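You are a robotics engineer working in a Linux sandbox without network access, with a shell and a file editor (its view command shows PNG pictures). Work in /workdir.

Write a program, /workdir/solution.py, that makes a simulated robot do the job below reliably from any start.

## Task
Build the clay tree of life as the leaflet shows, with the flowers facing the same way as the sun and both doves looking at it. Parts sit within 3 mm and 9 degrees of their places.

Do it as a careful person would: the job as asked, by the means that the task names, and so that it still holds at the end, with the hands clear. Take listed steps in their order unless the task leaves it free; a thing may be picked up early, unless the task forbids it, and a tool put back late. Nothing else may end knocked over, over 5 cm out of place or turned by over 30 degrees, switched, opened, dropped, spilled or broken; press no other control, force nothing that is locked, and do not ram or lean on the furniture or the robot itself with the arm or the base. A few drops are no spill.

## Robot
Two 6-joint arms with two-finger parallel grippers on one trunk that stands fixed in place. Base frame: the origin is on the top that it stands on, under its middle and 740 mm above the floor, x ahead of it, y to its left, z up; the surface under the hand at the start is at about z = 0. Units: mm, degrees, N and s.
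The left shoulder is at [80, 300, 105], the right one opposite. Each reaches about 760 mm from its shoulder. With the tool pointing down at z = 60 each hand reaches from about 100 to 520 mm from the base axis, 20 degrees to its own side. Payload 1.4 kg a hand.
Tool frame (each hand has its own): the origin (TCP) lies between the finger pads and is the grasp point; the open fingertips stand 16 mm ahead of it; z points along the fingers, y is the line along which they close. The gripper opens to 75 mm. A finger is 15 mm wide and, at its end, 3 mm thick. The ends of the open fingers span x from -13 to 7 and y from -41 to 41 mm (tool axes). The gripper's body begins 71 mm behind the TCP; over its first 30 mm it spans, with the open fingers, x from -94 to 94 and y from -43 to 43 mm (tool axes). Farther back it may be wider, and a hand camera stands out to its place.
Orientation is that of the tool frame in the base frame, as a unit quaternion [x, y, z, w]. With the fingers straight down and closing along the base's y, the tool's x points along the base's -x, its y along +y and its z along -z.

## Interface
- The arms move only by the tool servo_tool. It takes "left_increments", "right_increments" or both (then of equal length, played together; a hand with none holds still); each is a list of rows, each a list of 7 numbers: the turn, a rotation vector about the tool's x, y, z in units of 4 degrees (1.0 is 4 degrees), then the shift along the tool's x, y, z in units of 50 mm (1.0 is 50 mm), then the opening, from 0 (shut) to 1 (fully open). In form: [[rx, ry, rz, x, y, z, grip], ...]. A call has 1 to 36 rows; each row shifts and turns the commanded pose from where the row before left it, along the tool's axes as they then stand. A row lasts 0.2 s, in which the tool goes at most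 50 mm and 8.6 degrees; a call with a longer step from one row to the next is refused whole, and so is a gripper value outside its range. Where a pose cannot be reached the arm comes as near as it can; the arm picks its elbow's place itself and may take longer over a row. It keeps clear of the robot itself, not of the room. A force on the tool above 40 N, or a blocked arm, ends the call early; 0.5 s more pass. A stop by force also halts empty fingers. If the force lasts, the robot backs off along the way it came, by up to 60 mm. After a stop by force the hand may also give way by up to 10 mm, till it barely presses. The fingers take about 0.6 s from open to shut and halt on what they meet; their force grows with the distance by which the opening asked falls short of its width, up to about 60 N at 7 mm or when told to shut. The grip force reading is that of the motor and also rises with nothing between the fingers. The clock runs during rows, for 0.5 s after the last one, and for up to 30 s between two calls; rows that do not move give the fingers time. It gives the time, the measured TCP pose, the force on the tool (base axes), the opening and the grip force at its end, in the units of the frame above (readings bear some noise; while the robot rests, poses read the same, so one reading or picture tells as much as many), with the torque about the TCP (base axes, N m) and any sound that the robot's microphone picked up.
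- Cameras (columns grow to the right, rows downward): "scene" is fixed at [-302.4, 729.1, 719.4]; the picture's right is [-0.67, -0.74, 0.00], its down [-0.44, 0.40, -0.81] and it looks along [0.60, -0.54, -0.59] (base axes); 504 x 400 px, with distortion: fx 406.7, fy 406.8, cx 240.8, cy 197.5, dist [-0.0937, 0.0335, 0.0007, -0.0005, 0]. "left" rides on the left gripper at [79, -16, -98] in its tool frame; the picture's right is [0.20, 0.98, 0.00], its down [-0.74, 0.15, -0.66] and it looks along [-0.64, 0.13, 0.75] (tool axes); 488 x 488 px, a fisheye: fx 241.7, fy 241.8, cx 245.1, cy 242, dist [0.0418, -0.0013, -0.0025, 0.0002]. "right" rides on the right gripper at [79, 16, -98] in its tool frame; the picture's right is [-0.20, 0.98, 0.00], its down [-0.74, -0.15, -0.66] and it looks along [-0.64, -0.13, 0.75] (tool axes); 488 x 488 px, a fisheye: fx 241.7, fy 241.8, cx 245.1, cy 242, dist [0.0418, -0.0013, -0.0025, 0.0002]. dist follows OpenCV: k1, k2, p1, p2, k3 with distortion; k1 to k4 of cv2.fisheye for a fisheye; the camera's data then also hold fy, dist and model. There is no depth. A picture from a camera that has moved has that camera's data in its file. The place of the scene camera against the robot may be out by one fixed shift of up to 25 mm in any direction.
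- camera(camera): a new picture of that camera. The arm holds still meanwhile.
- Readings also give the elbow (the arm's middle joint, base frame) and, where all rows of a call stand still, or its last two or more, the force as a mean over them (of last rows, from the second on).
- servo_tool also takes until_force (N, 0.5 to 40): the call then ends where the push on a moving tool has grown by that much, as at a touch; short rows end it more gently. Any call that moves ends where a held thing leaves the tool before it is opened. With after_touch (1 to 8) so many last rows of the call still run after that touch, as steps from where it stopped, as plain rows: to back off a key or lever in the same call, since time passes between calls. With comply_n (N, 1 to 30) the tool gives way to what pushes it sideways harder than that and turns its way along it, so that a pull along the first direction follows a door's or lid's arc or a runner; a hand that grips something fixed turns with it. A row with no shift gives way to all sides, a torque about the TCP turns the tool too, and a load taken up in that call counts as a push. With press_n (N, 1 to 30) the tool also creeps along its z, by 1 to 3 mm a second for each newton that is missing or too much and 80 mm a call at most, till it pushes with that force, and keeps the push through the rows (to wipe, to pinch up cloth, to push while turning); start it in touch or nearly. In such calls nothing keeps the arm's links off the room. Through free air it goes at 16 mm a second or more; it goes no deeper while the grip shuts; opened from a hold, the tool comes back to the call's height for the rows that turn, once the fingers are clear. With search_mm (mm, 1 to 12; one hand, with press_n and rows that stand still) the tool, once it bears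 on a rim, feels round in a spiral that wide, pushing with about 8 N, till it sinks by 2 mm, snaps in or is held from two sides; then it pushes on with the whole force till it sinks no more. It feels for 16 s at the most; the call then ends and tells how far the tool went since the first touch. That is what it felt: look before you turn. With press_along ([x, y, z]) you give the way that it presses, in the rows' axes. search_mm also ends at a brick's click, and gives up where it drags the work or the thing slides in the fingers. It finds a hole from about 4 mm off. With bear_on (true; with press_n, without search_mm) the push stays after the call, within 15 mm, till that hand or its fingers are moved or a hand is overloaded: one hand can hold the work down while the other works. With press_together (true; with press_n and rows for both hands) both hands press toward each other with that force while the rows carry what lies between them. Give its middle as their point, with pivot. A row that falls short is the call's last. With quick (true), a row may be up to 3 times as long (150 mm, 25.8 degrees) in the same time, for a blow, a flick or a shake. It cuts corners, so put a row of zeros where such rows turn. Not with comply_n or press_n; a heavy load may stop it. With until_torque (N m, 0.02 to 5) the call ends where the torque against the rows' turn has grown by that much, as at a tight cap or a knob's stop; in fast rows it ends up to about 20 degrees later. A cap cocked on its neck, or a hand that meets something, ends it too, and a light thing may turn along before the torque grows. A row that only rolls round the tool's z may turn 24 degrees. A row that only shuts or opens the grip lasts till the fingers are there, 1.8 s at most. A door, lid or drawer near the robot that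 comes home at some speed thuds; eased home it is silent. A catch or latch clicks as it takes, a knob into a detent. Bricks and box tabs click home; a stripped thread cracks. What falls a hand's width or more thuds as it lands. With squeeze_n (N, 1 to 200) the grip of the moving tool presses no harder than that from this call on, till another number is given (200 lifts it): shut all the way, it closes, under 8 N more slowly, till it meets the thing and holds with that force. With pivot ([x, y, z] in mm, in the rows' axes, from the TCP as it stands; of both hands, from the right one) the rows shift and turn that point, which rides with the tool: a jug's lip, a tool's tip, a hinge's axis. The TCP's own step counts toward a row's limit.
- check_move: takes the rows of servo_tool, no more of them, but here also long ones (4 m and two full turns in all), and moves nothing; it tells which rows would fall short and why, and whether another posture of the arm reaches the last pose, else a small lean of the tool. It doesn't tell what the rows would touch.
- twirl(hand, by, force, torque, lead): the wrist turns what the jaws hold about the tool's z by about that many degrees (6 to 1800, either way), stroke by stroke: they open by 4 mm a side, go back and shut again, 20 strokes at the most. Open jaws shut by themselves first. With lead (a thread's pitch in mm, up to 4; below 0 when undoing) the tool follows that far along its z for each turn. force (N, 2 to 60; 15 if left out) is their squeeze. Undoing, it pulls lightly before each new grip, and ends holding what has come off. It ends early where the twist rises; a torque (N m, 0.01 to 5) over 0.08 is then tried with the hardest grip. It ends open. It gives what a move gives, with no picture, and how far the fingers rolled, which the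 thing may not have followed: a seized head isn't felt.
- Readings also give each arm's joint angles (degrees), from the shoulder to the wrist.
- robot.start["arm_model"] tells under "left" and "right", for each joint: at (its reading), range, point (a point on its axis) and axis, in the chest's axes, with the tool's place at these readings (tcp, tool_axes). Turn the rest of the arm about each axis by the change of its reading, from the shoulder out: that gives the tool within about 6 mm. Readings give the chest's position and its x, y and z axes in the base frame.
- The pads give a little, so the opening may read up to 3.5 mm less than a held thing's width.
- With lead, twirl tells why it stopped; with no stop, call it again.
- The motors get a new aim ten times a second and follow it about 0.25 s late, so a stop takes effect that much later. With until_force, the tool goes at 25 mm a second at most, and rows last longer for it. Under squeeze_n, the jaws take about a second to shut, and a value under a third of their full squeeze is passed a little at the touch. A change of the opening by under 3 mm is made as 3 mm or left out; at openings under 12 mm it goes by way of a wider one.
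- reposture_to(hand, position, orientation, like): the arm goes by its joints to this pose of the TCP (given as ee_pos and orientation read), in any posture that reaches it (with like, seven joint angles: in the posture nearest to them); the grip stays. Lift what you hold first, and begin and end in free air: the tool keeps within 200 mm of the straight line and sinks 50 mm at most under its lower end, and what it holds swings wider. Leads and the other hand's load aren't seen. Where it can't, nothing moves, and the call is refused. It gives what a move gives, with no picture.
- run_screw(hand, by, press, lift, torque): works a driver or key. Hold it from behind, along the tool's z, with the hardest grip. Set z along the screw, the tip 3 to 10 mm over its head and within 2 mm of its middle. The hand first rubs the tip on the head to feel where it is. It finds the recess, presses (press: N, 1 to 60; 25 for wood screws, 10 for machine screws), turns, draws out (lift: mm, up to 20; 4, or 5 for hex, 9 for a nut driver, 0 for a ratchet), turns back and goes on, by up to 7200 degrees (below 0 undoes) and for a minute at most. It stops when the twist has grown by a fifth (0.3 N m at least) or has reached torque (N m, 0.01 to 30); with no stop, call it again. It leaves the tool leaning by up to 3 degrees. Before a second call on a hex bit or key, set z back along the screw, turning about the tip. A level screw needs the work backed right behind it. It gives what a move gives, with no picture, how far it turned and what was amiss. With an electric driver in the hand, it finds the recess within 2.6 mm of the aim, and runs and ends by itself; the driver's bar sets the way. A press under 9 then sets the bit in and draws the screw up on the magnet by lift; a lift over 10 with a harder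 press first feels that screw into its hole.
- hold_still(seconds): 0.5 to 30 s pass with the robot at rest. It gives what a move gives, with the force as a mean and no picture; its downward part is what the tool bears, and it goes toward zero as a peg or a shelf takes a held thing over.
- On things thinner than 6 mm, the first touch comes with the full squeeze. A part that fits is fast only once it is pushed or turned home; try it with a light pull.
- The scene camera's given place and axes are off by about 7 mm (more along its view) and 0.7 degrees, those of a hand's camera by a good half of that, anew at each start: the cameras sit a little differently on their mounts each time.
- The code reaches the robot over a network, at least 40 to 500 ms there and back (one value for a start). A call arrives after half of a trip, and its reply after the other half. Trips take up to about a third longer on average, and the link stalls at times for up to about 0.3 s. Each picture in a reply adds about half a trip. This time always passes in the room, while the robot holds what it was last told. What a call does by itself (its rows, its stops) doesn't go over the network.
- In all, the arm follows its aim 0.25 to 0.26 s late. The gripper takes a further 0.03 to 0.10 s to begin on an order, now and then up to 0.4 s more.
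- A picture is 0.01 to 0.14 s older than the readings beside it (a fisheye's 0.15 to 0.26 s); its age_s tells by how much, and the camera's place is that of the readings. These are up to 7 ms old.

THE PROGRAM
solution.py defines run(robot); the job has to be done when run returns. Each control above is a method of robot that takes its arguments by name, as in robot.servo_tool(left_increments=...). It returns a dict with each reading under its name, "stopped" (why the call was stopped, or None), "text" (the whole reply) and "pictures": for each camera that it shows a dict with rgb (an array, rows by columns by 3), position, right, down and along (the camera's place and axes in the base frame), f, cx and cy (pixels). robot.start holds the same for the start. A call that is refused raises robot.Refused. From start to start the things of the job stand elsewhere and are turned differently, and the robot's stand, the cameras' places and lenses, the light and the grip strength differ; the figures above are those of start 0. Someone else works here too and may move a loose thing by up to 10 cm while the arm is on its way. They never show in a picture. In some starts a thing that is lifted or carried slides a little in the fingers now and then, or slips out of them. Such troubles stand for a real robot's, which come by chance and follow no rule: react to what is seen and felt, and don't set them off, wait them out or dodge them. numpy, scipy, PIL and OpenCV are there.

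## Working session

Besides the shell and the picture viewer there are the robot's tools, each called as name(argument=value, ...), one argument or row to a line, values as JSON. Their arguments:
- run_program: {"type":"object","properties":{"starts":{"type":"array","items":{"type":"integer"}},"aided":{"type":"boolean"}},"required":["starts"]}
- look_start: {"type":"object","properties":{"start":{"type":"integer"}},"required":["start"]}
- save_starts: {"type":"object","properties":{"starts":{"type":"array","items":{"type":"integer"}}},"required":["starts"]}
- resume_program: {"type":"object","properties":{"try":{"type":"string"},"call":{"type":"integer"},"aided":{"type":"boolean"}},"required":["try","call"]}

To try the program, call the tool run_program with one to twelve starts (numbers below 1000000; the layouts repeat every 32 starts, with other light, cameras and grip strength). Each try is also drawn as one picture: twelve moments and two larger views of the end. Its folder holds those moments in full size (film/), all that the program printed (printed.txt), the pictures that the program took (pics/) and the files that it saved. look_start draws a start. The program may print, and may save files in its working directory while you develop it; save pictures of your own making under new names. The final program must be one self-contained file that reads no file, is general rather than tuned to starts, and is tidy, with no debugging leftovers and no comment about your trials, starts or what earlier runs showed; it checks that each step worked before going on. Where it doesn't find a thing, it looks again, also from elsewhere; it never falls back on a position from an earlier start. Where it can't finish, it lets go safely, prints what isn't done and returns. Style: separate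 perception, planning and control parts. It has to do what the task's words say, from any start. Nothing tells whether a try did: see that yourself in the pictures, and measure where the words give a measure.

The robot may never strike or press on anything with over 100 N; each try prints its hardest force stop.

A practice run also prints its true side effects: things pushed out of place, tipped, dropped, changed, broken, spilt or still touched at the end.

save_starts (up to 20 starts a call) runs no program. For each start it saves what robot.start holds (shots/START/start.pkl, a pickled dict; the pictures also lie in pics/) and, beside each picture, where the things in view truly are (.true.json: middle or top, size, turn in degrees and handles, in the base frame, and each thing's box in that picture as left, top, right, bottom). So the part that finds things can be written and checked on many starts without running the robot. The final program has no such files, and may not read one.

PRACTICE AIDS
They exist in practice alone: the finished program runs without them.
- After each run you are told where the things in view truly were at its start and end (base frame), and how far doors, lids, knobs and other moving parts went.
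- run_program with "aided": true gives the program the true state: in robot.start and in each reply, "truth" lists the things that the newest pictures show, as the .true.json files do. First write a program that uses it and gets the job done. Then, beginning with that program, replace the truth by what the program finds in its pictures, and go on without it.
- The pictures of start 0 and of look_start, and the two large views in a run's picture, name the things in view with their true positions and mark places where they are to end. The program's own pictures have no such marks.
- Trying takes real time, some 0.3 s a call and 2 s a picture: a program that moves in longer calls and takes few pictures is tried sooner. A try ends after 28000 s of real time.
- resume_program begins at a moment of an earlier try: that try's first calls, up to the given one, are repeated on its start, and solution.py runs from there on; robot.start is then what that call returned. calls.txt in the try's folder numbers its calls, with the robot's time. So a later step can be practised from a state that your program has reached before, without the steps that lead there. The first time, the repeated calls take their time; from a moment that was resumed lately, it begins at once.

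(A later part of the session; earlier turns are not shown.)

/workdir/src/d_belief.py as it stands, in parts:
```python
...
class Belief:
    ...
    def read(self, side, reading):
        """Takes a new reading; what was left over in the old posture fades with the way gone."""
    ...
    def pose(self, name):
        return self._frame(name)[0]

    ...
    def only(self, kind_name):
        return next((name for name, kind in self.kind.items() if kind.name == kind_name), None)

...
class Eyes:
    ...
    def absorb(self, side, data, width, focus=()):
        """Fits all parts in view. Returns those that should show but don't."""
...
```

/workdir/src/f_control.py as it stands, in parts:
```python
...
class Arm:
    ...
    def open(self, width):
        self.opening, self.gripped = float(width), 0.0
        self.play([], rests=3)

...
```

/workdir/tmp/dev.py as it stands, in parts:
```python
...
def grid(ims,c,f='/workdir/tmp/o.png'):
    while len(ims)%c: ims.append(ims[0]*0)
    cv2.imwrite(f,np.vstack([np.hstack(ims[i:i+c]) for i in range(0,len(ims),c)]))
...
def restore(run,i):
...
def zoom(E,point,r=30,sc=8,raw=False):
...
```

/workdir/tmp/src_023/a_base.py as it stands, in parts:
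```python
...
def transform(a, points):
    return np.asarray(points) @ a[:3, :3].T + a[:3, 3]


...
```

run_program(
  starts=[40,41,42,43,44,45,46,47,48,49,50,51],
)

```text
start 40: the program ran to its end; ended at 1550 s after 773 calls; force stops 0; side effects: none; picture: runs/026_start40/film.png
truly, at the start (base frame, mm): green bough middle [362.0, 380.0, 32.0], turned -89.0 degrees; teal bough middle [223.0, 306.0, 26.0], turned -89.0 degrees; sun crown middle [165.0, 447.0, 48.0], turned -89.0 degrees; orange bead middle [239.0, 492.0, 25.0], turned -89.0 degrees; orange bead middle [241.0, 420.0, 25.0], turned -89.0 degrees; candle middle [386.0, -157.0, 44.0], turned -83.0 degrees; candle middle [403.0, -300.0, 44.0], turned -83.0 degrees; pink flower middle [341.0, -308.0, 34.0], turned -83.0 degrees; pink flower middle [201.0, -179.0, 34.0], turned -83.0 degrees; red clay apple middle [324.0, -165.0, 31.0], turned -83.0 degrees; red clay apple middle [218.0, -322.0, 31.0], turned -83.0 degrees; yellow flower middle [271.0, -244.0, 34.0], turned -83.0 degrees; yellow flower middle [263.0, -172.0, 34.0], turned -83.0 degrees; blue flower middle [210.0, -251.0, 34.0], turned -83.0 degrees; blue flower middle [333.0, -236.0, 34.0], turned -83.0 degrees; white dove middle [394.0, -229.0, 32.0], turned -83.0 degrees
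truly, at the end (base frame, mm): green bough middle [220.0, 90.0, 57.0], turned -90.0 degrees; teal bough middle [220.0, 90.0, 109.0], turned -90.0 degrees; sun crown middle [220.0, 90.0, 189.0], turned -90.0 degrees; orange bead middle [220.0, 90.0, 134.0], turned -89.0 degrees; orange bead middle [221.0, 90.0, 76.0], turned 165.0 degrees; candle middle [220.0, -33.0, 106.0], turned -83.0 degrees; candle middle [220.0, 213.0, 106.0], turned -84.0 degrees; pink flower middle [220.0, 10.0, 79.0], turned -90.0 degrees; pink flower middle [220.0, 170.0, 79.0], turned -90.0 degrees; red clay apple middle [158.0, 90.0, 76.0], turned 0.0 degrees; red clay apple middle [282.0, 90.0, 76.0], turned -90.0 degrees; yellow flower middle [189.0, 38.0, 137.0], turned -90.0 degrees; yellow flower middle [189.0, 142.0, 137.0], turned -90.0 degrees; blue flower middle [251.0, 142.0, 137.0], turned -90.0 degrees; blue flower middle [251.0, 38.0, 137.0], turned -90.0 degrees; white dove middle [220.0, 144.0, 193.0], turned -90.0 degrees
calls 773 looks 181 real 2028 cpu 302

start 41: the program ran to its end; ended at 1730 s after 791 calls; force stops 0; side effects: none; picture: runs/026_start41/film.png
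truly, at the start (base frame, mm): green bough middle [358.0, 377.0, 32.0], turned -91.0 degrees; teal bough middle [218.0, 308.0, 26.0], turned -91.0 degrees; sun crown middle [164.0, 451.0, 48.0], turned -91.0 degrees; orange bead middle [239.0, 493.0, 25.0], turned -91.0 degrees; orange bead middle [239.0, 421.0, 25.0], turned -91.0 degrees; candle middle [382.0, -192.0, 44.0], turned -94.0 degrees; candle middle [371.0, -335.0, 44.0], turned -94.0 degrees; pink flower middle [309.0, -331.0, 34.0], turned -94.0 degrees; pink flower middle [196.0, -178.0, 34.0], turned -94.0 degrees; red clay apple middle [320.0, -187.0, 31.0], turned -94.0 degrees; red clay apple middle [185.0, -321.0, 31.0], turned -94.0 degrees; yellow flower middle [253.0, -254.0, 34.0], turned -94.0 degrees; yellow flower middle [258.0, -182.0, 34.0], turned -94.0 degrees; blue flower middle [191.0, -250.0, 34.0], turned -94.0 degrees; blue flower middle [314.0, -259.0, 34.0], turned -94.0 degrees; white dove middle [376.0, -264.0, 32.0], turned -94.0 degrees
truly, at the end (base frame, mm): green bough middle [220.0, 90.0, 57.0], turned -90.0 degrees; teal bough middle [220.0, 90.0, 109.0], turned -90.0 degrees; sun crown middle [220.0, 90.0, 189.0], turned 90.0 degrees; orange bead middle [220.0, 90.0, 134.0], turned -96.0 degrees; orange bead middle [220.0, 90.0, 76.0], turned 158.0 degrees; candle middle [220.0, -33.0, 106.0], turned -93.0 degrees; pink flower middle [220.0, 10.0, 79.0], turned -90.0 degrees; pink flower middle [220.0, 170.0, 79.0], turned -90.0 degrees; red clay apple middle [282.0, 90.0, 76.0], turned -90.0 degrees; red clay apple middle [158.0, 90.0, 76.0], turned 0.0 degrees; yellow flower middle [189.0, 142.0, 137.0], turned -90.0 degrees; yellow flower middle [189.0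, 38.0, 137.0], turned -90.0 degrees; blue flower middle [251.0, 39.0, 137.0], turned -90.0 degrees; blue flower middle [251.0, 143.0, 137.0], turned -90.0 degrees; white dove middle [221.0, 144.0, 193.0], turned -90.0 degrees; white dove middle [221.0, 36.0, 193.0], turned 90.0 degrees
calls 791 looks 195 real 2087 cpu 307

start 42: the program ran to its end; ended at 1858 s after 769 calls; force stops 0; side effects: none; picture: runs/026_start42/film.png
truly, at the start (base frame, mm): green bough middle [370.0, 385.0, 32.0], turned -90.0 degrees; teal bough middle [230.0, 315.0, 26.0], turned -90.0 degrees; sun crown middle [175.0, 457.0, 48.0], turned -90.0 degrees; orange bead middle [250.0, 500.0, 25.0], turned -90.0 degrees; orange bead middle [250.0, 428.0, 25.0], turned -90.0 degrees; candle middle [374.0, -172.0, 44.0], turned -88.0 degrees; candle middle [379.0, -316.0, 44.0], turned -88.0 degrees; pink flower middle [317.0, -318.0, 34.0], turned -88.0 degrees; pink flower middle [188.0, -178.0, 34.0], turned -88.0 degrees; red clay apple middle [312.0, -174.0, 31.0], turned -88.0 degrees; red clay apple middle [193.0, -322.0, 31.0], turned -88.0 degrees; yellow flower middle [252.0, -248.0, 34.0], turned -88.0 degrees; yellow flower middle [250.0, -176.0, 34.0], turned -88.0 degrees; blue flower middle [190.0, -250.0, 34.0], turned -88.0 degrees; blue flower middle [314.0, -246.0, 34.0], turned -88.0 degrees; white dove middle [376.0, -244.0, 32.0], turned -88.0 degrees
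truly, at the end (base frame, mm): green bough middle [220.0, 90.0, 57.0], turned -90.0 degrees; teal bough middle [220.0, 90.0, 109.0], turned -90.0 degrees; sun crown middle [220.0, 91.0, 189.0], turned -90.0 degrees; orange bead middle [220.0, 90.0, 134.0], turned -92.0 degrees; orange bead middle [220.0, 90.0, 76.0], turned 163.0 degrees; candle middle [219.0, -33.0, 106.0], turned -89.0 degrees; candle middle [220.0, 213.0, 106.0], turned -88.0 degrees; pink flower middle [219.0, 11.0, 79.0], turned -90.0 degrees; pink flower middle [220.0, 171.0, 79.0], turned -90.0 degrees; red clay apple middle [158.0, 91.0, 76.0], turned 0.0 degrees; red clay apple middle [282.0, 90.0, 76.0], turned -90.0 degrees; yellow flower middle [189.0, 39.0, 137.0], turned -90.0 degrees; yellow flower middle [189.0, 143.0, 137.0], turned -90.0 degrees; blue flower middle [250.0, 39.0, 137.0], turned -90.0 degrees; blue flower middle [251.0, 142.0, 137.0], turned -90.0 degrees; white dove middle [220.0, 145.0, 193.0], turned -90.0 degrees
calls 769 looks 183 real 2186 cpu 312

start 43: the program ran to its end; ended at 1686 s after 739 calls; force stops 0; side effects: none; picture: runs/026_start43/film.png
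truly, at the start (base frame, mm): green bough middle [360.0, 387.0, 32.0], turned -89.0 degrees; teal bough middle [221.0, 315.0, 26.0], turned -89.0 degrees; sun crown middle [164.0, 456.0, 48.0], turned -89.0 degrees; orange bead middle [238.0, 500.0, 25.0], turned -89.0 degrees; orange bead middle [239.0, 428.0, 25.0], turned -89.0 degrees; candle middle [375.0, -187.0, 44.0], turned -92.0 degrees; candle middle [369.0, -331.0, 44.0], turned -92.0 degrees; pink flower middle [307.0, -329.0, 34.0], turned -92.0 degrees; pink flower middle [190.0, -179.0, 34.0], turned -92.0 degrees; red clay apple middle [314.0, -185.0, 31.0], turned -92.0 degrees; red clay apple middle [183.0, -323.0, 31.0], turned -92.0 degrees; yellow flower middle [248.0, -254.0, 34.0], turned -92.0 degrees; yellow flower middle [252.0, -182.0, 34.0], turned -92.0 degrees; blue flower middle [187.0, -251.0, 34.0], turned -92.0 degrees; blue flower middle [310.0, -257.0, 34.0], turned -92.0 degrees; white dove middle [372.0, -259.0, 32.0], turned -92.0 degrees
truly, at the end (base frame, mm): green bough middle [220.0, 90.0, 57.0], turned -90.0 degrees; teal bough middle [220.0, 90.0, 109.0], turned -90.0 degrees; sun crown middle [220.0, 90.0, 189.0], turned -90.0 degrees; orange bead middle [220.0, 90.0, 134.0], turned -90.0 degrees; orange bead middle [220.0, 90.0, 76.0], turned 163.0 degrees; candle middle [220.0, -33.0, 106.0], turned -94.0 degrees; candle middle [220.0, 213.0, 106.0], turned -79.0 degrees; pink flower middle [220.0, 10.0, 79.0], turned -90.0 degrees; pink flower middle [220.0, 170.0, 79.0], turned -90.0 degrees; red clay apple middle [282.0, 90.0, 76.0], turned -90.0 degrees; red clay apple middle [158.0, 91.0, 76.0], turned 0.0 degrees; yellow flower middle [189.0, 142.0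, 137.0], turned -90.0 degrees; yellow flower middle [189.0, 38.0, 137.0], turned -90.0 degrees; blue flower middle [251.0, 38.0, 137.0], turned -89.0 degrees; blue flower middle [251.0, 143.0, 137.0], turned -90.0 degrees; white dove middle [220.0, 144.0, 193.0], turned -90.0 degrees
calls 739 looks 180 real 2079 cpu 288

start 44: the program ran to its end; ended at 1832 s after 763 calls; force stops 0; side effects: none; picture: runs/026_start44/film.png
truly, at the start (base frame, mm): green bough middle [370.0, 385.0, 32.0], turned -90.0 degrees; teal bough middle [230.0, 315.0, 26.0], turned -90.0 degrees; sun crown middle [175.0, 457.0, 48.0], turned -90.0 degrees; orange bead middle [250.0, 500.0, 25.0], turned -90.0 degrees; orange bead middle [250.0, 428.0, 25.0], turned -90.0 degrees; candle middle [385.0, -180.0, 44.0], turned -83.0 degrees; candle middle [402.0, -323.0, 44.0], turned -83.0 degrees; pink flower middle [340.0, -330.0, 34.0], turned -83.0 degrees; pink flower middle [200.0, -201.0, 34.0], turned -83.0 degrees; red clay apple middle [323.0, -187.0, 31.0], turned -83.0 degrees; red clay apple middle [217.0, -344.0, 31.0], turned -83.0 degrees; yellow flower middle [270.0, -266.0, 34.0], turned -83.0 degrees; yellow flower middle [262.0, -194.0, 34.0], turned -83.0 degrees; blue flower middle [209.0, -273.0, 34.0], turned -83.0 degrees; blue flower middle [332.0, -259.0, 34.0], turned -83.0 degrees; white dove middle [393.0, -252.0, 32.0], turned -83.0 degrees
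truly, at the end (base frame, mm): green bough middle [220.0, 90.0, 57.0], turned 90.0 degrees; teal bough middle [220.0, 90.0, 109.0], turned -90.0 degrees; sun crown middle [220.0, 90.0, 189.0], turned -90.0 degrees; orange bead middle [221.0, 90.0, 76.0], turned -28.0 degrees; orange bead middle [220.0, 90.0, 134.0], turned -81.0 degrees; candle middle [220.0, 213.0, 106.0], turned -84.0 degrees; candle middle [220.0, -33.0, 106.0], turned -84.0 degrees; pink flower middle [220.0, 10.0, 79.0], turned -90.0 degrees; pink flower middle [220.0, 170.0, 79.0], turned -90.0 degrees; red clay apple middle [158.0, 90.0, 76.0], turned 0.0 degrees; red clay apple middle [282.0, 90.0, 76.0], turned -90.0 degrees; yellow flower middle [189.0, 38.0, 137.0], turned -90.0 degrees; yellow flower middle [189.0, 142.0, 137.0], turned -90.0 degrees; blue flower middle [252.0, 38.0, 137.0], turned -90.0 degrees; blue flower middle [251.0, 142.0, 137.0], turned -90.0 degrees; white dove middle [220.0, 144.0, 193.0], turned -90.0 degrees
TROUBLE in pick the crown was not where it had been
calls 763 looks 185 real 2174 cpu 293

start 45: the program ran to its end; ended at 1739 s after 782 calls; force stops 0; side effects: none; picture: runs/026_start45/film.png
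truly, at the start (base frame, mm): green bough middle [356.0, 383.0, 32.0], turned -90.0 degrees; teal bough middle [216.0, 312.0, 26.0], turned -90.0 degrees; sun crown middle [160.0, 454.0, 48.0], turned -90.0 degrees; orange bead middle [235.0, 497.0, 25.0], turned -90.0 degrees; orange bead middle [235.0, 425.0, 25.0], turned -90.0 degrees; candle middle [386.0, -183.0, 44.0], turned -96.0 degrees; candle middle [372.0, -326.0, 44.0], turned -96.0 degrees; pink flower middle [310.0, -320.0, 34.0], turned -96.0 degrees; pink flower middle [201.0, -164.0, 34.0], turned -96.0 degrees; red clay apple middle [324.0, -176.0, 31.0], turned -96.0 degrees; red clay apple middle [187.0, -307.0, 31.0], turned -96.0 degrees; yellow flower middle [255.0, -242.0, 34.0], turned -96.0 degrees; yellow flower middle [263.0, -170.0, 34.0], turned -96.0 degrees; blue flower middle [194.0, -236.0, 34.0], turned -96.0 degrees; blue flower middle [317.0, -248.0, 34.0], turned -96.0 degrees; white dove middle [379.0, -254.0, 32.0], turned -96.0 degrees
truly, at the end (base frame, mm): green bough middle [220.0, 90.0, 57.0], turned -90.0 degrees; teal bough middle [220.0, 90.0, 109.0], turned -90.0 degrees; sun crown middle [220.0, 90.0, 189.0], turned -90.0 degrees; orange bead middle [220.0, 91.0, 134.0], turned -90.0 degrees; orange bead middle [220.0, 90.0, 76.0], turned 162.0 degrees; candle middle [220.0, -33.0, 106.0], turned -96.0 degrees; candle middle [221.0, 213.0, 106.0], turned -82.0 degrees; pink flower middle [220.0, 10.0, 79.0], turned -90.0 degrees; pink flower middle [220.0, 170.0, 79.0], turned -90.0 degrees; red clay apple middle [158.0, 91.0, 76.0], turned 90.0 degrees; yellow flower middle [189.0, 143.0, 137.0], turned -90.0 degrees; yellow flower middle [189.0, 39.0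, 137.0], turned -90.0 degrees; blue flower middle [251.0, 142.0, 137.0], turned -90.0 degrees; blue flower middle [251.0, 38.0, 137.0], turned -90.0 degrees; white dove middle [220.0, 144.0, 193.0], turned -90.0 degrees; white dove middle [220.0, 36.0, 193.0], turned 90.0 degrees
calls 782 looks 184 real 2123 cpu 299

start 46: the program ran to its end; ended at 1693 s after 731 calls; force stops 0; side effects: none; picture: runs/026_start46/film.png
truly, at the start (base frame, mm): green bough middle [357.0, 389.0, 32.0], turned -85.0 degrees; teal bough middle [223.0, 308.0, 26.0], turned -85.0 degrees; sun crown middle [157.0, 445.0, 48.0], turned -85.0 degrees; orange bead middle [229.0, 494.0, 25.0], turned -85.0 degrees; orange bead middle [234.0, 422.0, 25.0], turned -85.0 degrees; candle middle [380.0, -168.0, 44.0], turned -90.0 degrees; candle middle [379.0, -312.0, 44.0], turned -90.0 degrees; pink flower middle [317.0, -312.0, 34.0], turned -90.0 degrees; pink flower middle [194.0, -167.0, 34.0], turned -90.0 degrees; red clay apple middle [318.0, -168.0, 31.0], turned -90.0 degrees; red clay apple middle [193.0, -311.0, 31.0], turned -90.0 degrees; yellow flower middle [256.0, -239.0, 34.0], turned -90.0 degrees; yellow flower middle [256.0, -167.0, 34.0], turned -90.0 degrees; blue flower middle [194.0, -239.0, 34.0], turned -90.0 degrees; blue flower middle [318.0, -240.0, 34.0], turned -90.0 degrees; white dove middle [380.0, -240.0, 32.0], turned -90.0 degrees
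truly, at the end (base frame, mm): green bough middle [220.0, 90.0, 57.0], turned -90.0 degrees; teal bough middle [220.0, 90.0, 109.0], turned -90.0 degrees; sun crown middle [220.0, 90.0, 189.0], turned -90.0 degrees; orange bead middle [221.0, 91.0, 134.0], turned -86.0 degrees; orange bead middle [221.0, 90.0, 76.0], turned 168.0 degrees; candle middle [220.0, -33.0, 106.0], turned -92.0 degrees; candle middle [220.0, 213.0, 106.0], turned -92.0 degrees; pink flower middle [220.0, 11.0, 79.0], turned -90.0 degrees; pink flower middle [220.0, 170.0, 79.0], turned -90.0 degrees; red clay apple middle [282.0, 91.0, 76.0], turned -90.0 degrees; red clay apple middle [158.0, 90.0, 76.0], turned 0.0 degrees; yellow flower middle [189.0, 142.0, 137.0], turned -90.0 degrees; yellow flower middle [189.0, 38.0, 137.0], turned -90.0 degrees; blue flower middle [251.0, 142.0, 137.0], turned -90.0 degrees; blue flower middle [251.0, 38.0, 137.0], turned -90.0 degrees; white dove middle [221.0, 144.0, 193.0], turned -90.0 degrees
calls 731 looks 177 real 2071 cpu 302

start 47: the program ran to its end; ended at 1532 s after 773 calls; force stops 0; side effects: none; picture: runs/026_start47/film.png
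truly, at the start (base frame, mm): green bough middle [370.0, 385.0, 32.0], turned -90.0 degrees; teal bough middle [230.0, 315.0, 26.0], turned -90.0 degrees; sun crown middle [175.0, 457.0, 48.0], turned -90.0 degrees; orange bead middle [250.0, 500.0, 25.0], turned -90.0 degrees; orange bead middle [250.0, 428.0, 25.0], turned -90.0 degrees; candle middle [390.0, -180.0, 44.0], turned -94.0 degrees; candle middle [378.0, -323.0, 44.0], turned -94.0 degrees; pink flower middle [317.0, -318.0, 34.0], turned -94.0 degrees; pink flower middle [204.0, -165.0, 34.0], turned -94.0 degrees; red clay apple middle [328.0, -175.0, 31.0], turned -94.0 degrees; red clay apple middle [193.0, -309.0, 31.0], turned -94.0 degrees; yellow flower middle [260.0, -242.0, 34.0], turned -94.0 degrees; yellow flower middle [266.0, -170.0, 34.0], turned -94.0 degrees; blue flower middle [199.0, -237.0, 34.0], turned -94.0 degrees; blue flower middle [322.0, -246.0, 34.0], turned -94.0 degrees; white dove middle [384.0, -251.0, 32.0], turned -94.0 degrees
truly, at the end (base frame, mm): green bough middle [220.0, 90.0, 57.0], turned -90.0 degrees; teal bough middle [220.0, 90.0, 109.0], turned -90.0 degrees; sun crown middle [220.0, 90.0, 189.0], turned -90.0 degrees; orange bead middle [220.0, 90.0, 134.0], turned -91.0 degrees; orange bead middle [220.0, 90.0, 76.0], turned 161.0 degrees; candle middle [219.0, -33.0, 106.0], turned -95.0 degrees; candle middle [221.0, 213.0, 106.0], turned -79.0 degrees; pink flower middle [220.0, 10.0, 79.0], turned -90.0 degrees; pink flower middle [220.0, 170.0, 79.0], turned -90.0 degrees; red clay apple middle [282.0, 90.0, 76.0], turned -90.0 degrees; red clay apple middle [158.0, 90.0, 76.0], turned 0.0 degrees; yellow flower middle [189.0, 143.0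, 137.0], turned -90.0 degrees; yellow flower middle [189.0, 39.0, 137.0], turned -90.0 degrees; blue flower middle [251.0, 142.0, 137.0], turned -90.0 degrees; blue flower middle [251.0, 39.0, 137.0], turned -90.0 degrees; white dove middle [220.0, 144.0, 193.0], turned -90.0 degrees
calls 773 looks 182 real 2002 cpu 289

start 48: the program ran to its end; ended at 1643 s after 747 calls; force stops 0; side effects: none; picture: runs/026_start48/film.png
truly, at the start (base frame, mm): green bough middle [370.0, 385.0, 32.0], turned -90.0 degrees; teal bough middle [230.0, 315.0, 26.0], turned -90.0 degrees; sun crown middle [175.0, 457.0, 48.0], turned -90.0 degrees; orange bead middle [250.0, 500.0, 25.0], turned -90.0 degrees; orange bead middle [250.0, 428.0, 25.0], turned -90.0 degrees; candle middle [378.0, -182.0, 44.0], turned -91.0 degrees; candle middle [375.0, -326.0, 44.0], turned -91.0 degrees; pink flower middle [313.0, -324.0, 34.0], turned -91.0 degrees; pink flower middle [192.0, -177.0, 34.0], turned -91.0 degrees; red clay apple middle [316.0, -180.0, 31.0], turned -91.0 degrees; red clay apple middle [189.0, -321.0, 31.0], turned -91.0 degrees; yellow flower middle [252.0, -251.0, 34.0], turned -91.0 degrees; yellow flower middle [254.0, -179.0, 34.0], turned -91.0 degrees; blue flower middle [190.0, -249.0, 34.0], turned -91.0 degrees; blue flower middle [314.0, -252.0, 34.0], turned -91.0 degrees; white dove middle [376.0, -254.0, 32.0], turned -91.0 degrees
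truly, at the end (base frame, mm): green bough middle [220.0, 90.0, 57.0], turned -90.0 degrees; teal bough middle [220.0, 91.0, 109.0], turned -90.0 degrees; sun crown middle [220.0, 91.0, 189.0], turned -90.0 degrees; orange bead middle [220.0, 91.0, 134.0], turned -92.0 degrees; orange bead middle [220.0, 90.0, 76.0], turned 162.0 degrees; candle middle [219.0, -32.0, 106.0], turned -92.0 degrees; candle middle [221.0, 213.0, 106.0], turned -79.0 degrees; pink flower middle [219.0, 11.0, 79.0], turned -90.0 degrees; pink flower middle [220.0, 170.0, 79.0], turned -90.0 degrees; red clay apple middle [158.0, 91.0, 76.0], turned 0.0 degrees; yellow flower middle [189.0, 143.0, 137.0], turned -90.0 degrees; yellow flower middle [188.0, 39.0, 137.0], turned -90.0 degrees; blue flower middle [251.0, 38.0, 137.0], turned -90.0 degrees; blue flower middle [251.0, 143.0, 137.0], turned -90.0 degrees; white dove middle [220.0, 144.0, 193.0], turned -90.0 degrees; white dove middle [220.0, 36.0, 193.0], turned 90.0 degrees
calls 747 looks 176 real 2094 cpu 289

start 49: the program ran to its end; ended at 1632 s after 770 calls; force stops 0; side effects: none; picture: runs/026_start49/film.png
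truly, at the start (base frame, mm): green bough middle [370.0, 385.0, 32.0], turned -90.0 degrees; teal bough middle [230.0, 315.0, 26.0], turned -90.0 degrees; sun crown middle [175.0, 457.0, 48.0], turned -90.0 degrees; orange bead middle [250.0, 500.0, 25.0], turned -90.0 degrees; orange bead middle [250.0, 428.0, 25.0], turned -90.0 degrees; candle middle [377.0, -154.0, 44.0], turned -86.0 degrees; candle middle [388.0, -297.0, 44.0], turned -86.0 degrees; pink flower middle [326.0, -302.0, 34.0], turned -86.0 degrees; pink flower middle [192.0, -168.0, 34.0], turned -86.0 degrees; red clay apple middle [315.0, -158.0, 31.0], turned -86.0 degrees; red clay apple middle [203.0, -312.0, 31.0], turned -86.0 degrees; yellow flower middle [259.0, -235.0, 34.0], turned -86.0 degrees; yellow flower middle [253.0, -163.0, 34.0], turned -86.0 degrees; blue flower middle [197.0, -240.0, 34.0], turned -86.0 degrees; blue flower middle [321.0, -230.0, 34.0], turned -86.0 degrees; white dove middle [383.0, -226.0, 32.0], turned -86.0 degrees
truly, at the end (base frame, mm): green bough middle [220.0, 90.0, 57.0], turned -90.0 degrees; teal bough middle [220.0, 90.0, 109.0], turned -90.0 degrees; sun crown middle [220.0, 90.0, 189.0], turned -90.0 degrees; orange bead middle [220.0, 90.0, 134.0], turned -91.0 degrees; orange bead middle [220.0, 90.0, 76.0], turned 161.0 degrees; candle middle [220.0, -33.0, 106.0], turned -85.0 degrees; candle middle [220.0, 213.0, 106.0], turned -85.0 degrees; pink flower middle [220.0, 10.0, 79.0], turned -90.0 degrees; pink flower middle [220.0, 170.0, 79.0], turned -90.0 degrees; red clay apple middle [282.0, 90.0, 76.0], turned -90.0 degrees; red clay apple middle [158.0, 91.0, 76.0], turned 0.0 degrees; yellow flower middle [189.0, 143.0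, 137.0], turned -90.0 degrees; yellow flower middle [189.0, 38.0, 137.0], turned -90.0 degrees; blue flower middle [251.0, 142.0, 137.0], turned -90.0 degrees; blue flower middle [251.0, 38.0, 137.0], turned -90.0 degrees; white dove middle [220.0, 144.0, 193.0], turned -90.0 degrees
calls 770 looks 183 real 2073 cpu 294

start 50: the program ran to its end; ended at 1670 s after 748 calls; force stops 0; side effects: none; picture: runs/026_start50/film.png
truly, at the start (base frame, mm): green bough middle [370.0, 385.0, 32.0], turned -90.0 degrees; teal bough middle [230.0, 315.0, 26.0], turned -90.0 degrees; sun crown middle [175.0, 457.0, 48.0], turned -90.0 degrees; orange bead middle [250.0, 500.0, 25.0], turned -90.0 degrees; orange bead middle [250.0, 428.0, 25.0], turned -90.0 degrees; candle middle [403.0, -200.0, 44.0], turned -100.0 degrees; candle middle [378.0, -342.0, 44.0], turned -100.0 degrees; pink flower middle [317.0, -332.0, 34.0], turned -100.0 degrees; pink flower middle [219.0, -169.0, 34.0], turned -100.0 degrees; red clay apple middle [341.0, -190.0, 31.0], turned -100.0 degrees; red clay apple middle [195.0, -311.0, 31.0], turned -100.0 degrees; yellow flower middle [268.0, -250.0, 34.0], turned -100.0 degrees; yellow flower middle [280.0, -179.0, 34.0], turned -100.0 degrees; blue flower middle [207.0, -240.0, 34.0], turned -100.0 degrees; blue flower middle [329.0, -261.0, 34.0], turned -100.0 degrees; white dove middle [390.0, -271.0, 32.0], turned -100.0 degrees
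truly, at the end (base frame, mm): green bough middle [220.0, 90.0, 57.0], turned -90.0 degrees; teal bough middle [220.0, 90.0, 109.0], turned -90.0 degrees; sun crown middle [221.0, 90.0, 189.0], turned -90.0 degrees; orange bead middle [220.0, 90.0, 134.0], turned -92.0 degrees; orange bead middle [221.0, 90.0, 76.0], turned 162.0 degrees; candle middle [220.0, -33.0, 106.0], turned -98.0 degrees; candle middle [221.0, 213.0, 106.0], turned -85.0 degrees; pink flower middle [220.0, 10.0, 79.0], turned -90.0 degrees; pink flower middle [220.0, 170.0, 79.0], turned -90.0 degrees; red clay apple middle [282.0, 90.0, 76.0], turned -90.0 degrees; red clay apple middle [159.0, 90.0, 76.0], turned 0.0 degrees; yellow flower middle [190.0, 142.0, 137.0], turned -90.0 degrees; yellow flower middle [189.0, 39.0, 137.0], turned -90.0 degrees; blue flower middle [251.0, 142.0, 137.0], turned -90.0 degrees; blue flower middle [251.0, 38.0, 137.0], turned -90.0 degrees; white dove middle [220.0, 144.0, 193.0], turned -90.0 degrees
calls 748 looks 187 real 2083 cpu 299

start 51: the program ran to its end; ended at 1492 s after 730 calls; force stops 0; side effects: none; picture: runs/026_start51/film.png
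truly, at the start (base frame, mm): green bough middle [393.0, 444.0, 32.0], turned -86.0 degrees; teal bough middle [258.0, 365.0, 26.0], turned -86.0 degrees; sun crown middle [194.0, 503.0, 48.0], turned -86.0 degrees; orange bead middle [266.0, 551.0, 25.0], turned -86.0 degrees; orange bead middle [271.0, 479.0, 25.0], turned -86.0 degrees; candle middle [431.0, -144.0, 44.0], turned -89.0 degrees; candle middle [434.0, -288.0, 44.0], turned -89.0 degrees; pink flower middle [372.0, -290.0, 34.0], turned -89.0 degrees; pink flower middle [245.0, -148.0, 34.0], turned -89.0 degrees; red clay apple middle [369.0, -146.0, 31.0], turned -89.0 degrees; red clay apple middle [248.0, -292.0, 31.0], turned -89.0 degrees; yellow flower middle [308.0, -219.0, 34.0], turned -89.0 degrees; yellow flower middle [307.0, -147.0, 34.0], turned -89.0 degrees; blue flower middle [246.0, -220.0, 34.0], turned -89.0 degrees; blue flower middle [370.0, -218.0, 34.0], turned -89.0 degrees; white dove middle [432.0, -216.0, 32.0], turned -89.0 degrees
truly, at the end (base frame, mm): green bough middle [271.0, 140.0, 57.0], turned 91.0 degrees; teal bough middle [270.0, 140.0, 109.0], turned -90.0 degrees; sun crown middle [270.0, 140.0, 189.0], turned -90.0 degrees; orange bead middle [270.0, 140.0, 134.0], turned -88.0 degrees; orange bead middle [270.0, 141.0, 76.0], turned -178.0 degrees; candle middle [268.0, 263.0, 106.0], turned -88.0 degrees; candle middle [273.0, 17.0, 106.0], turned -88.0 degrees; pink flower middle [272.0, 60.0, 79.0], turned -89.0 degrees; pink flower middle [269.0, 220.0, 79.0], turned -89.0 degrees; red clay apple middle [209.0, 139.0, 76.0], turned -89.0 degrees; yellow flower middle [239.0, 88.0, 137.0], turned -90.0 degrees; yellow flower middle [239.0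, 192.0, 137.0], turned -90.0 degrees; blue flower middle [301.0, 192.0, 137.0], turned -90.0 degrees; blue flower middle [302.0, 88.0, 137.0], turned -89.0 degrees; white dove middle [270.0, 194.0, 193.0], turned -90.0 degrees; white dove middle [270.0, 86.0, 193.0], turned 90.0 degrees
calls 730 looks 178 real 1904 cpu 263
```

```bash
cd /workdir && python tmp/s2.py 026 | cut -c1-420; grep -h "NOTE jolt" runs/026_*/log.txt | awk '{print}' | cut -c1-140 | head -60; ls runs/026_start40 runs/026_start40/film
```

```text
== 026_start40
== 026_start41
 471 yellow flower | 40 calls, tries 1 Fmax 15 | R y90 p25 s0 -0.54 | LEFT 1.1 @0.4,0.3,0.9
 619 crown | 81 calls, tries 1 Fmax 12 | L y-0 p45 s0 -0.57 | REPLY stopped in row 16 (left hand): the held thing left the tool; the commanded pose is n | forget crown 1 | REPLY None ['left hand out of reach, approached as far as the arm can: row 3 (row 3: joint | survey | found crown 1 [188.1 381.    8.2] 6 0.83 0.90 | L y90 p35 s-180 -1.73 | LEFT -0.2 @0.2,-0.0,-0.2
== 026_start42
== 026_start43
== 026_start44
 612 crown | 60 calls, tries 2 Fmax 10 | L y-0 p45 s0 -0.57 | found crown 1 [260.5 414.4   9.1] 1 0.83 0.92 | TROUBLE in pick the crown was not where it had been | survey | L y-0 p45 s0 -0.59 | LEFT 0.5 @0.5,-0.4,0.3
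== 026_start45
 243 candle | 73 calls, tries 2 Fmax 11 | R y60 p40 s15 -0.49 | LEFT 17.2 @2.3,3.9,14.9 | touch | LEFT 0.0 @-0.0,0.4,-0.2
== 026_start46
== 026_start47
== 026_start48
== 026_start49
 279 candle | 75 calls, tries 2 Fmax 12 | R y75 p25 s0 -0.18 | LEFT 17.8 @1.9,2.8,15.1 | touch | LEFT 0.2 @0.1,-0.0,0.2
== 026_start50
 371 teal bough | 70 calls, tries 1 Fmax 9 | L y-31 p25 s0 -0.16 | REPLY stopped in row 5 (left hand): the held thing left the tool; the commanded pose is no | forget teal bough 1 | survey | found teal bough 1 [251.5 325.2   9.5] 5 0.87 0.95 | L y-31 p25 s0 -0.16 | LEFT -0.1 @0.3,0.1,-0.2
== 026_start51
  19 green bough | 58 calls, tries 1 Fmax 21 | L y90 p30 s-180 -2.00 | LEFT 0.2 @0.2,-0.1,0.1
74 NOTE jolt [-1  1] 0.79 green bough 1 -0.2,0.1,0.8,0.1,0.4,-0.0
78 NOTE jolt [1 2] 0.78 green bough 1 0.4,0.3,1.4,0.3,-0.9,0.1
97 NOTE jolt [0 0] 0.82 candle 2 -0.4,-0.5,0.0,-0.0,0.1,0.1
177 NOTE jolt [ 0 -4] 0.73 pink flower 2 0.0,-0.0,-2.0,-1.0,-0.1,0.1
593 NOTE jolt [ 1 -1] 0.85 bead 2 -0.1,0.2,-0.9,-0.0,-0.5,0.0
75 NOTE jolt [-1  1] 0.80 green bough 1 -0.2,0.0,0.9,-0.0,0.5,-0.0
85 NOTE jolt [-1  1] 0.80 pink flower 1 -3.8,-2.2,-0.1,-0.0,0.0,-0.4
717 NOTE jolt [0 0] 0.27 dove 1 0.4,-0.7,0.1,0.1,0.1,1.5
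76 NOTE jolt [-1  1] 0.85 green bough 1 -0.2,-0.0,0.6,0.2,0.3,0.0
366 NOTE jolt [0 0] 0.95 yellow flower 2 1.1,3.8,-0.0,-0.0,-0.0,-2.9
538 NOTE jolt [-1 -5] 0.83 blue flower 2 -0.1,0.1,-2.6,1.0,-0.1,-0.2
661 NOTE jolt [-1 -7] 0.82 dove 2 -0.0,0.0,-3.5,-0.2,-0.4,0.3
72 NOTE jolt [1 2] 0.76 green bough 1 -0.4,-0.4,1.1,-0.4,0.8,0.2
586 NOTE jolt [ 1 -1] 0.75 bead 1 0.0,0.2,-1.0,0.0,-0.1,0.1
72 NOTE jolt [-1  1] 0.75 green bough 1 -0.3,0.2,1.2,0.0,0.6,-0.1
76 NOTE jolt [-1  1] 0.80 green bough 1 -0.2,0.0,0.9,0.0,0.5,-0.0
615 NOTE jolt [ 0 -3] 0.56 crown 1 -0.3,-2.0,-1.7,-2.1,0.6,0.0
450 NOTE jolt [ -1 -12] 0.64 yellow flower 2 0.0,0.2,-5.8,1.8,-0.1,0.0
660 NOTE jolt [ 0 -3] 0.45 crown 1 -0.3,-2.3,-1.5,-2.4,0.7,-0.3
73 NOTE jolt [-1  1] 0.78 green bough 1 -0.1,-0.0,0.6,0.1,0.3,0.1
424 NOTE jolt [0 1] 0.81 teal bough 1 -0.1,-0.0,0.6,-0.1,0.2,-0.0
35 NOTE jolt [ 3 -7] 0.32 green bough 1 0.1,-4.4,-7.8,-1.2,0.0,3.8
71 NOTE jolt [-2  2] 0.66 green bough 1 -0.6,-0.3,1.5,0.0,1.1,0.2
219 NOTE jolt [0 0] 0.94 foot 1 -1.6,0.5,-0.1,-0.1,0.0,0.1
401 NOTE jolt [0 1] 0.71 bead 1 0.0,-0.5,0.4,-0.2,0.1,-0.1
658 NOTE jolt [ 1 -2] 0.46 crown 1 0.3,1.7,-1.2,1.8,-0.2,0.2
643 NOTE jolt [-1 -4] 0.45 crown 1 0.2,-2.4,-2.2,-2.6,0.1,-0.0
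74 NOTE jolt [2 3] 0.69 green bough 1 -0.8,-1.3,2.1,-0.8,1.6,0.8
83 NOTE jolt [2 3] 0.69 blue flower 2 -9.9,4.3,0.2,0.0,-0.0,3.5
runs/026_start40:
calls.txt
film
film.png
log.txt
looks
pics
printed.txt
solution.py
start.pkl
state_123.pkl
state_164.pkl
state_19.pkl
state_208.pkl
state_253.pkl
state_292.pkl
state_333.pkl
state_390.pkl
state_438.pkl
state_477.pkl
state_513.pkl
state_550.pkl
state_588.pkl
state_636.pkl
state_679.pkl
state_723.pkl
state_77.pkl

runs/026_start40/film:
00_0s.png
01_60s.png
02_114s.png
03_170s.png
04_258s.png
05_370s.png
06_512s.png
07_707s.png
08_978s.png
09_1151s.png
10_1349s.png
11_1550s.png
```

View /workdir/runs/026_start44/film.png

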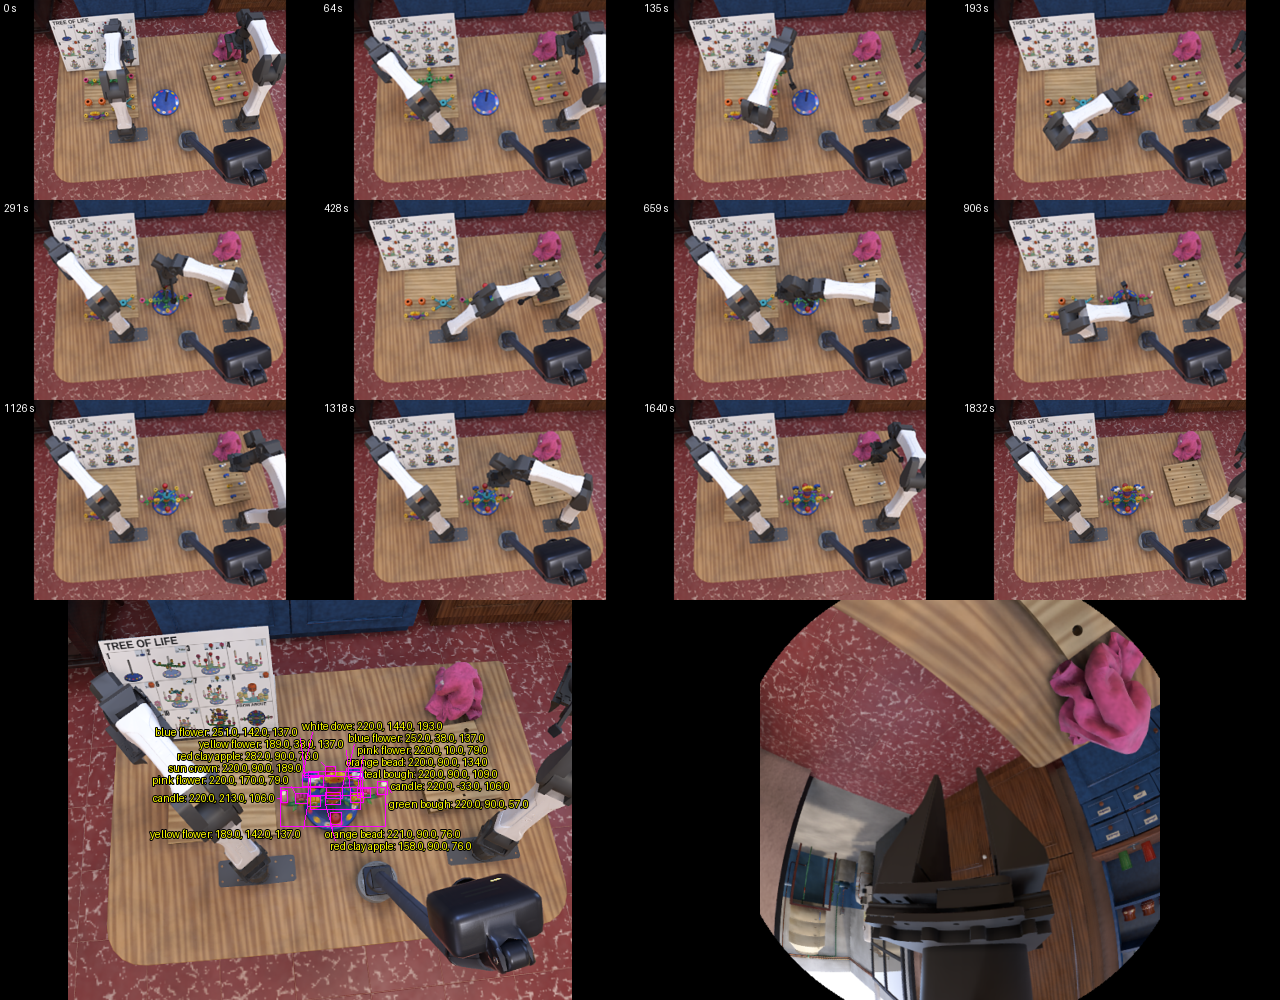

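```bash
cd /workdir && cat > tmp/t20.py <<'EOF'
exec(open('tmp/dev.py').read())
ims=[]
for run in ('026_start41','026_start40','026_start44'):
    n=len(glob.glob(f'runs/{run}/looks/*.pkl'))
    for i in (n-2,n-1,n):
        B,E,side,data,w,f=restore(run,i); E.absorb(side,data,w,f)
        pt=transform(B.pose(B.only('foot')),(0,0,140)); ims.append(zoom(E,pt,110,2,True))
        print(run,i,E.picture.pose[:3,3])
grid(ims,3)
EOF
python tmp/t20.py
```

```text
026_start41 193 [ 210.85 -102.84  296.1 ]
026_start41 194 [ 101.26 -109.38  247.07]
026_start41 195 [ 208.25 -196.25  271.64]
026_start40 179 [199.58 -99.59 298.69]
026_start40 180 [ 317.7  -119.87  244.99]
026_start40 181 [ 199.27 -194.71  272.21]
026_start44 183 [ 221.04 -105.9   297.58]
026_start44 184 [  99.47 -105.38  244.39]
026_start44 185 [ 207.02 -194.91  274.31]
```

View /workdir/tmp/o.png

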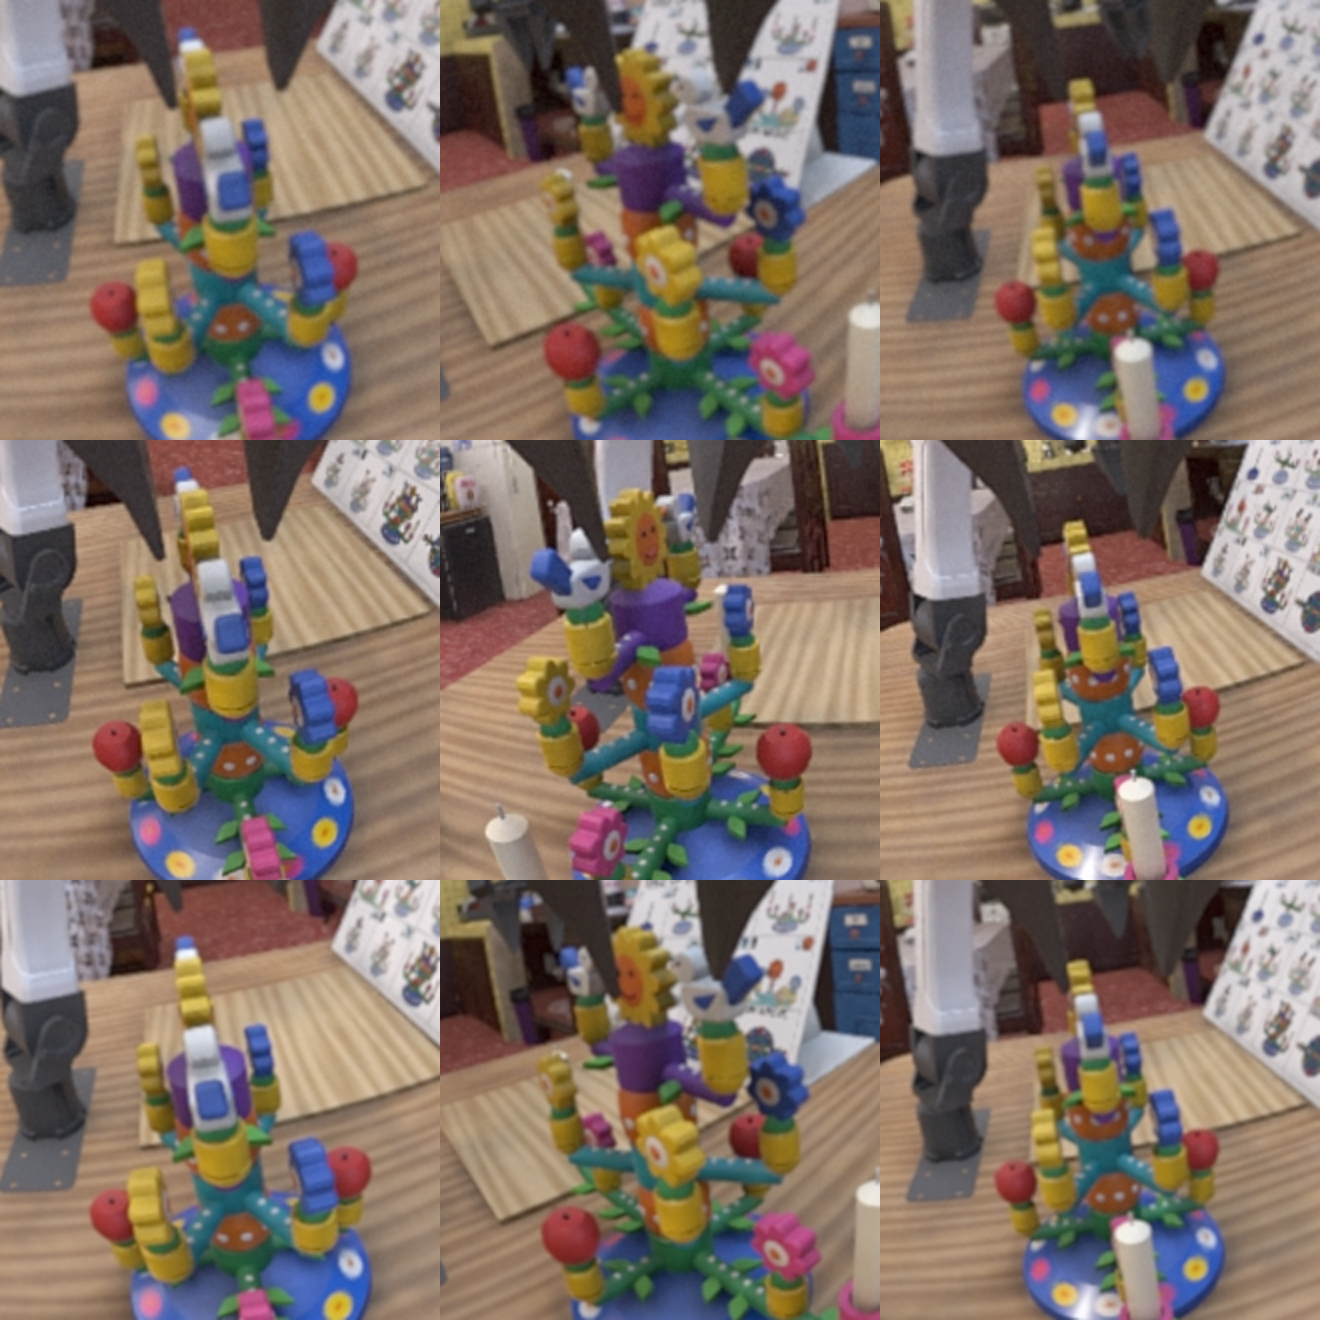

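```bash
cd /workdir && awk '$1>=619 && $1<=660' runs/026_start41/log.txt | grep -v " on$" | cut -c1-250 | head -60; echo; awk '$1>=378 && $1<=392' runs/026_start50/log.txt | cut -c1-200 | head -30
```

```text
619 look 148 l fo1:78/80 be2:93/97  
619 PLACED bead 2 [-0.1 -0.   0.4] [-0.7 -1.7 -0. ] holder [ 0.1  0.2 -1.3] 
619 FILL crown [  0.    0.  150.2] time 1320.1
619 PLAN crown 1 left [ 0.  0. 52.] yaw -0 pitch 45 spin 0 score -0.57
619 pick
622    l 75 172.9,447.6,105.2 lag 0.9,-0.7,-1.5 F -1,1,0 w 65.0 
623 look 149 l cr1:76/96  
624    l 1 175.1,448.0,83.2 lag -1.1,-0.9,0.9 F 0,0,0 w 65.0 
625    l 1 173.6,447.3,83.9 lag 0.2,-0.3,0.2 F 1,-0,0 w 65.0 
626 look 150 l cr1:74/95  
627    l 1 173.2,446.7,65.3 lag 0.5,0.5,-1.1 F 0,-0,0 w 65.0 
628    l 1 173.9,446.8,63.6 lag -0.2,0.2,0.5 F 0,-1,1 w 65.0 
629 look 151 l cr1:71/89  
630    l 0 174.2,447.2,63.6 lag -0.8,0.1,0.4 F 0,0,0 w 49.2 
631 look 152 l le:82/95 cr1:71/87  
632    l 1 174.4,446.6,95.1 lag -0.4,0.5,0.7 F 0,0,-1 w 49.2 
633 look 153 l cr1:70/88 inhand 35.5,0.1,41.7 
633 thread
633 approach
634 REPLY stopped in row 16 (left hand): the held thing left the tool; the commanded pose is now the measured one ["left joints allow a turn about the tool's z of: [50.0, -50.0]", 'heard: thud', 'stopped in row 16 (left hand): the held thing left the
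635 forget crown 1
636 REPLY None ['left hand out of reach, approached as far as the arm can: row 3 (row 3: joint 4 at its end (1 is at the shoulder); short by 6.0 mm and 0.0 degrees)', "left joints allow a turn about the tool's z of: [50.0, -10.0]"]
636    l 1 178.3,449.0,280.5 lag 0.0,0.0,0.0 F -1,-0,-1 w 0.0 
636 survey
638    l 35 338.0,298.7,215.7 lag 2.0,1.6,-0.7 F -0,-1,-0 w 0.0 
639 look 154 l fo1:86/82  
640    l 23 238.3,476.0,215.2 lag -1.5,0.9,-0.2 F 0,-1,-0 w 0.0 
641 look 155 l   
642    l 15 272.6,357.7,215.4 lag -0.1,-0.6,-0.4 F 1,0,1 w 0.0 
643 look 156 l grbo1:85/88  
643 found crown 1 [188.1 381.    8.2] 6 0.83 0.90
644    l 25 256.1,162.6,214.7 lag 0.5,-0.2,0.2 F -1,1,-1 w 0.0 
645 look 157 l fo1:81/80 grbo1:85/85 tebo1:83/87 be2:89/97 blfl1:69/88 yefl2:73/91 ap2:94/93 pifl2:65/90 ca1:80/99 blfl2:72/88 yefl1:66/82 ca2:78/98 ap1:68/88 pifl1:68/85  
646    l 13 404.1,239.4,216.1 lag 0.2,-0.2,-1.2 F 1,-1,0 w 0.0 
647 look 158 l   
648    l 19 251.8,109.9,214.7 lag -0.9,-0.6,0.3 F 1,-1,-0 w 0.0 
649 look 159 l fo1:84/80 tebo1:86/95 grbo1:84/82 be2:88/97 blfl1:68/89 yefl2:63/91 ap2:89/95 ca1:79/98 pifl2:71/87 blfl2:77/82 yefl1:51/88 ap1:88/98 ca2:84/98 pifl1:72/82  
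651    l 35 340.7,429.9,215.1 lag 0.2,0.9,-0.3 F -1,-1,-1 w 0.0 
652 look 160 l   
654    l 43 179.8,72.6,214.8 lag 2.3,-1.9,0.2 F 0,-0,0 w 0.0 
655 look 161 l fo1:79/77 tebo1:86/91 grbo1:80/84 be2:88/97 yefl2:64/87 blfl1:67/85 ca1:84/98 ap2:89/93 yefl1:63/82 pifl2:70/88 blfl2:79/82 ap1:74/94 be1:81/95 ca2:88/100 pifl1:51/70  
657    l 59 205.7,560.8,217.3 lag 4.1,-0.7,-2.3 F -1,-2,-2 w 0.0 
658 look 162 l   
660    l 35 257.2,263.4,215.1 lag -0.3,2.0,-0.0 F 1,0,1 w 0.0 

378 look 92 l tebo1:83/93 fo1:82/75  
379    l 0 265.7,368.9,42.5 lag 0.6,0.1,0.3 F -1,-1,0 w 18.3 
380 look 93 l cr1:85/99 tebo1:84/93 fo1:79/73 grbo1:72/80 ca3:90/99 be2:89/97 pifl1:61/88 ap1:90/95  
381    l 1 266.7,369.7,73.2 lag -1.2,-0.5,1.3 F 0,-0,-1 w 18.3 
382 look 94 l tebo1:84/95 fo1:81/75 inhand 9.2,-60.6,32.5 
382 thread
382 approach
383 REPLY stopped in row 5 (left hand): the held thing left the tool; the commanded pose is now the measured one ["left joints allow a turn about the tool's z of: [60.0, -190.0]", 'stopped in row 5 (l
384 forget teal bough 1
385    l 1 269.5,370.5,154.8 lag -0.9,0.0,0.0 F -0,-0,-1 w 0.0 
385 survey
386    l 15 339.8,299.6,214.8 lag 0.2,0.5,0.2 F -0,1,-2 w 0.0 
387 look 95 l fo1:85/83 be2:86/96 ap1:68/88 grbo1:91/89  
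387 found teal bough 1 [251.5 325.2   9.5] 5 0.87 0.95
388    l 23 237.2,477.5,214.9 lag -0.7,-1.1,-0.7 F 0,0,0 w 0.0 
389 look 96 l cr1:82/90 tebo1:76/95 be2:92/96  
390    l 15 272.7,357.6,214.7 lag -0.2,-0.3,0.1 F 2,1,1 w 0.0 
391 look 97 l tebo1:88/95 cr1:90/95 ca3:93/98 be2:91/98 grbo1:91/90  
392    l 25 254.0,161.9,213.9 lag 2.6,0.3,0.6 F 1,-0,1 w 0.0 
```

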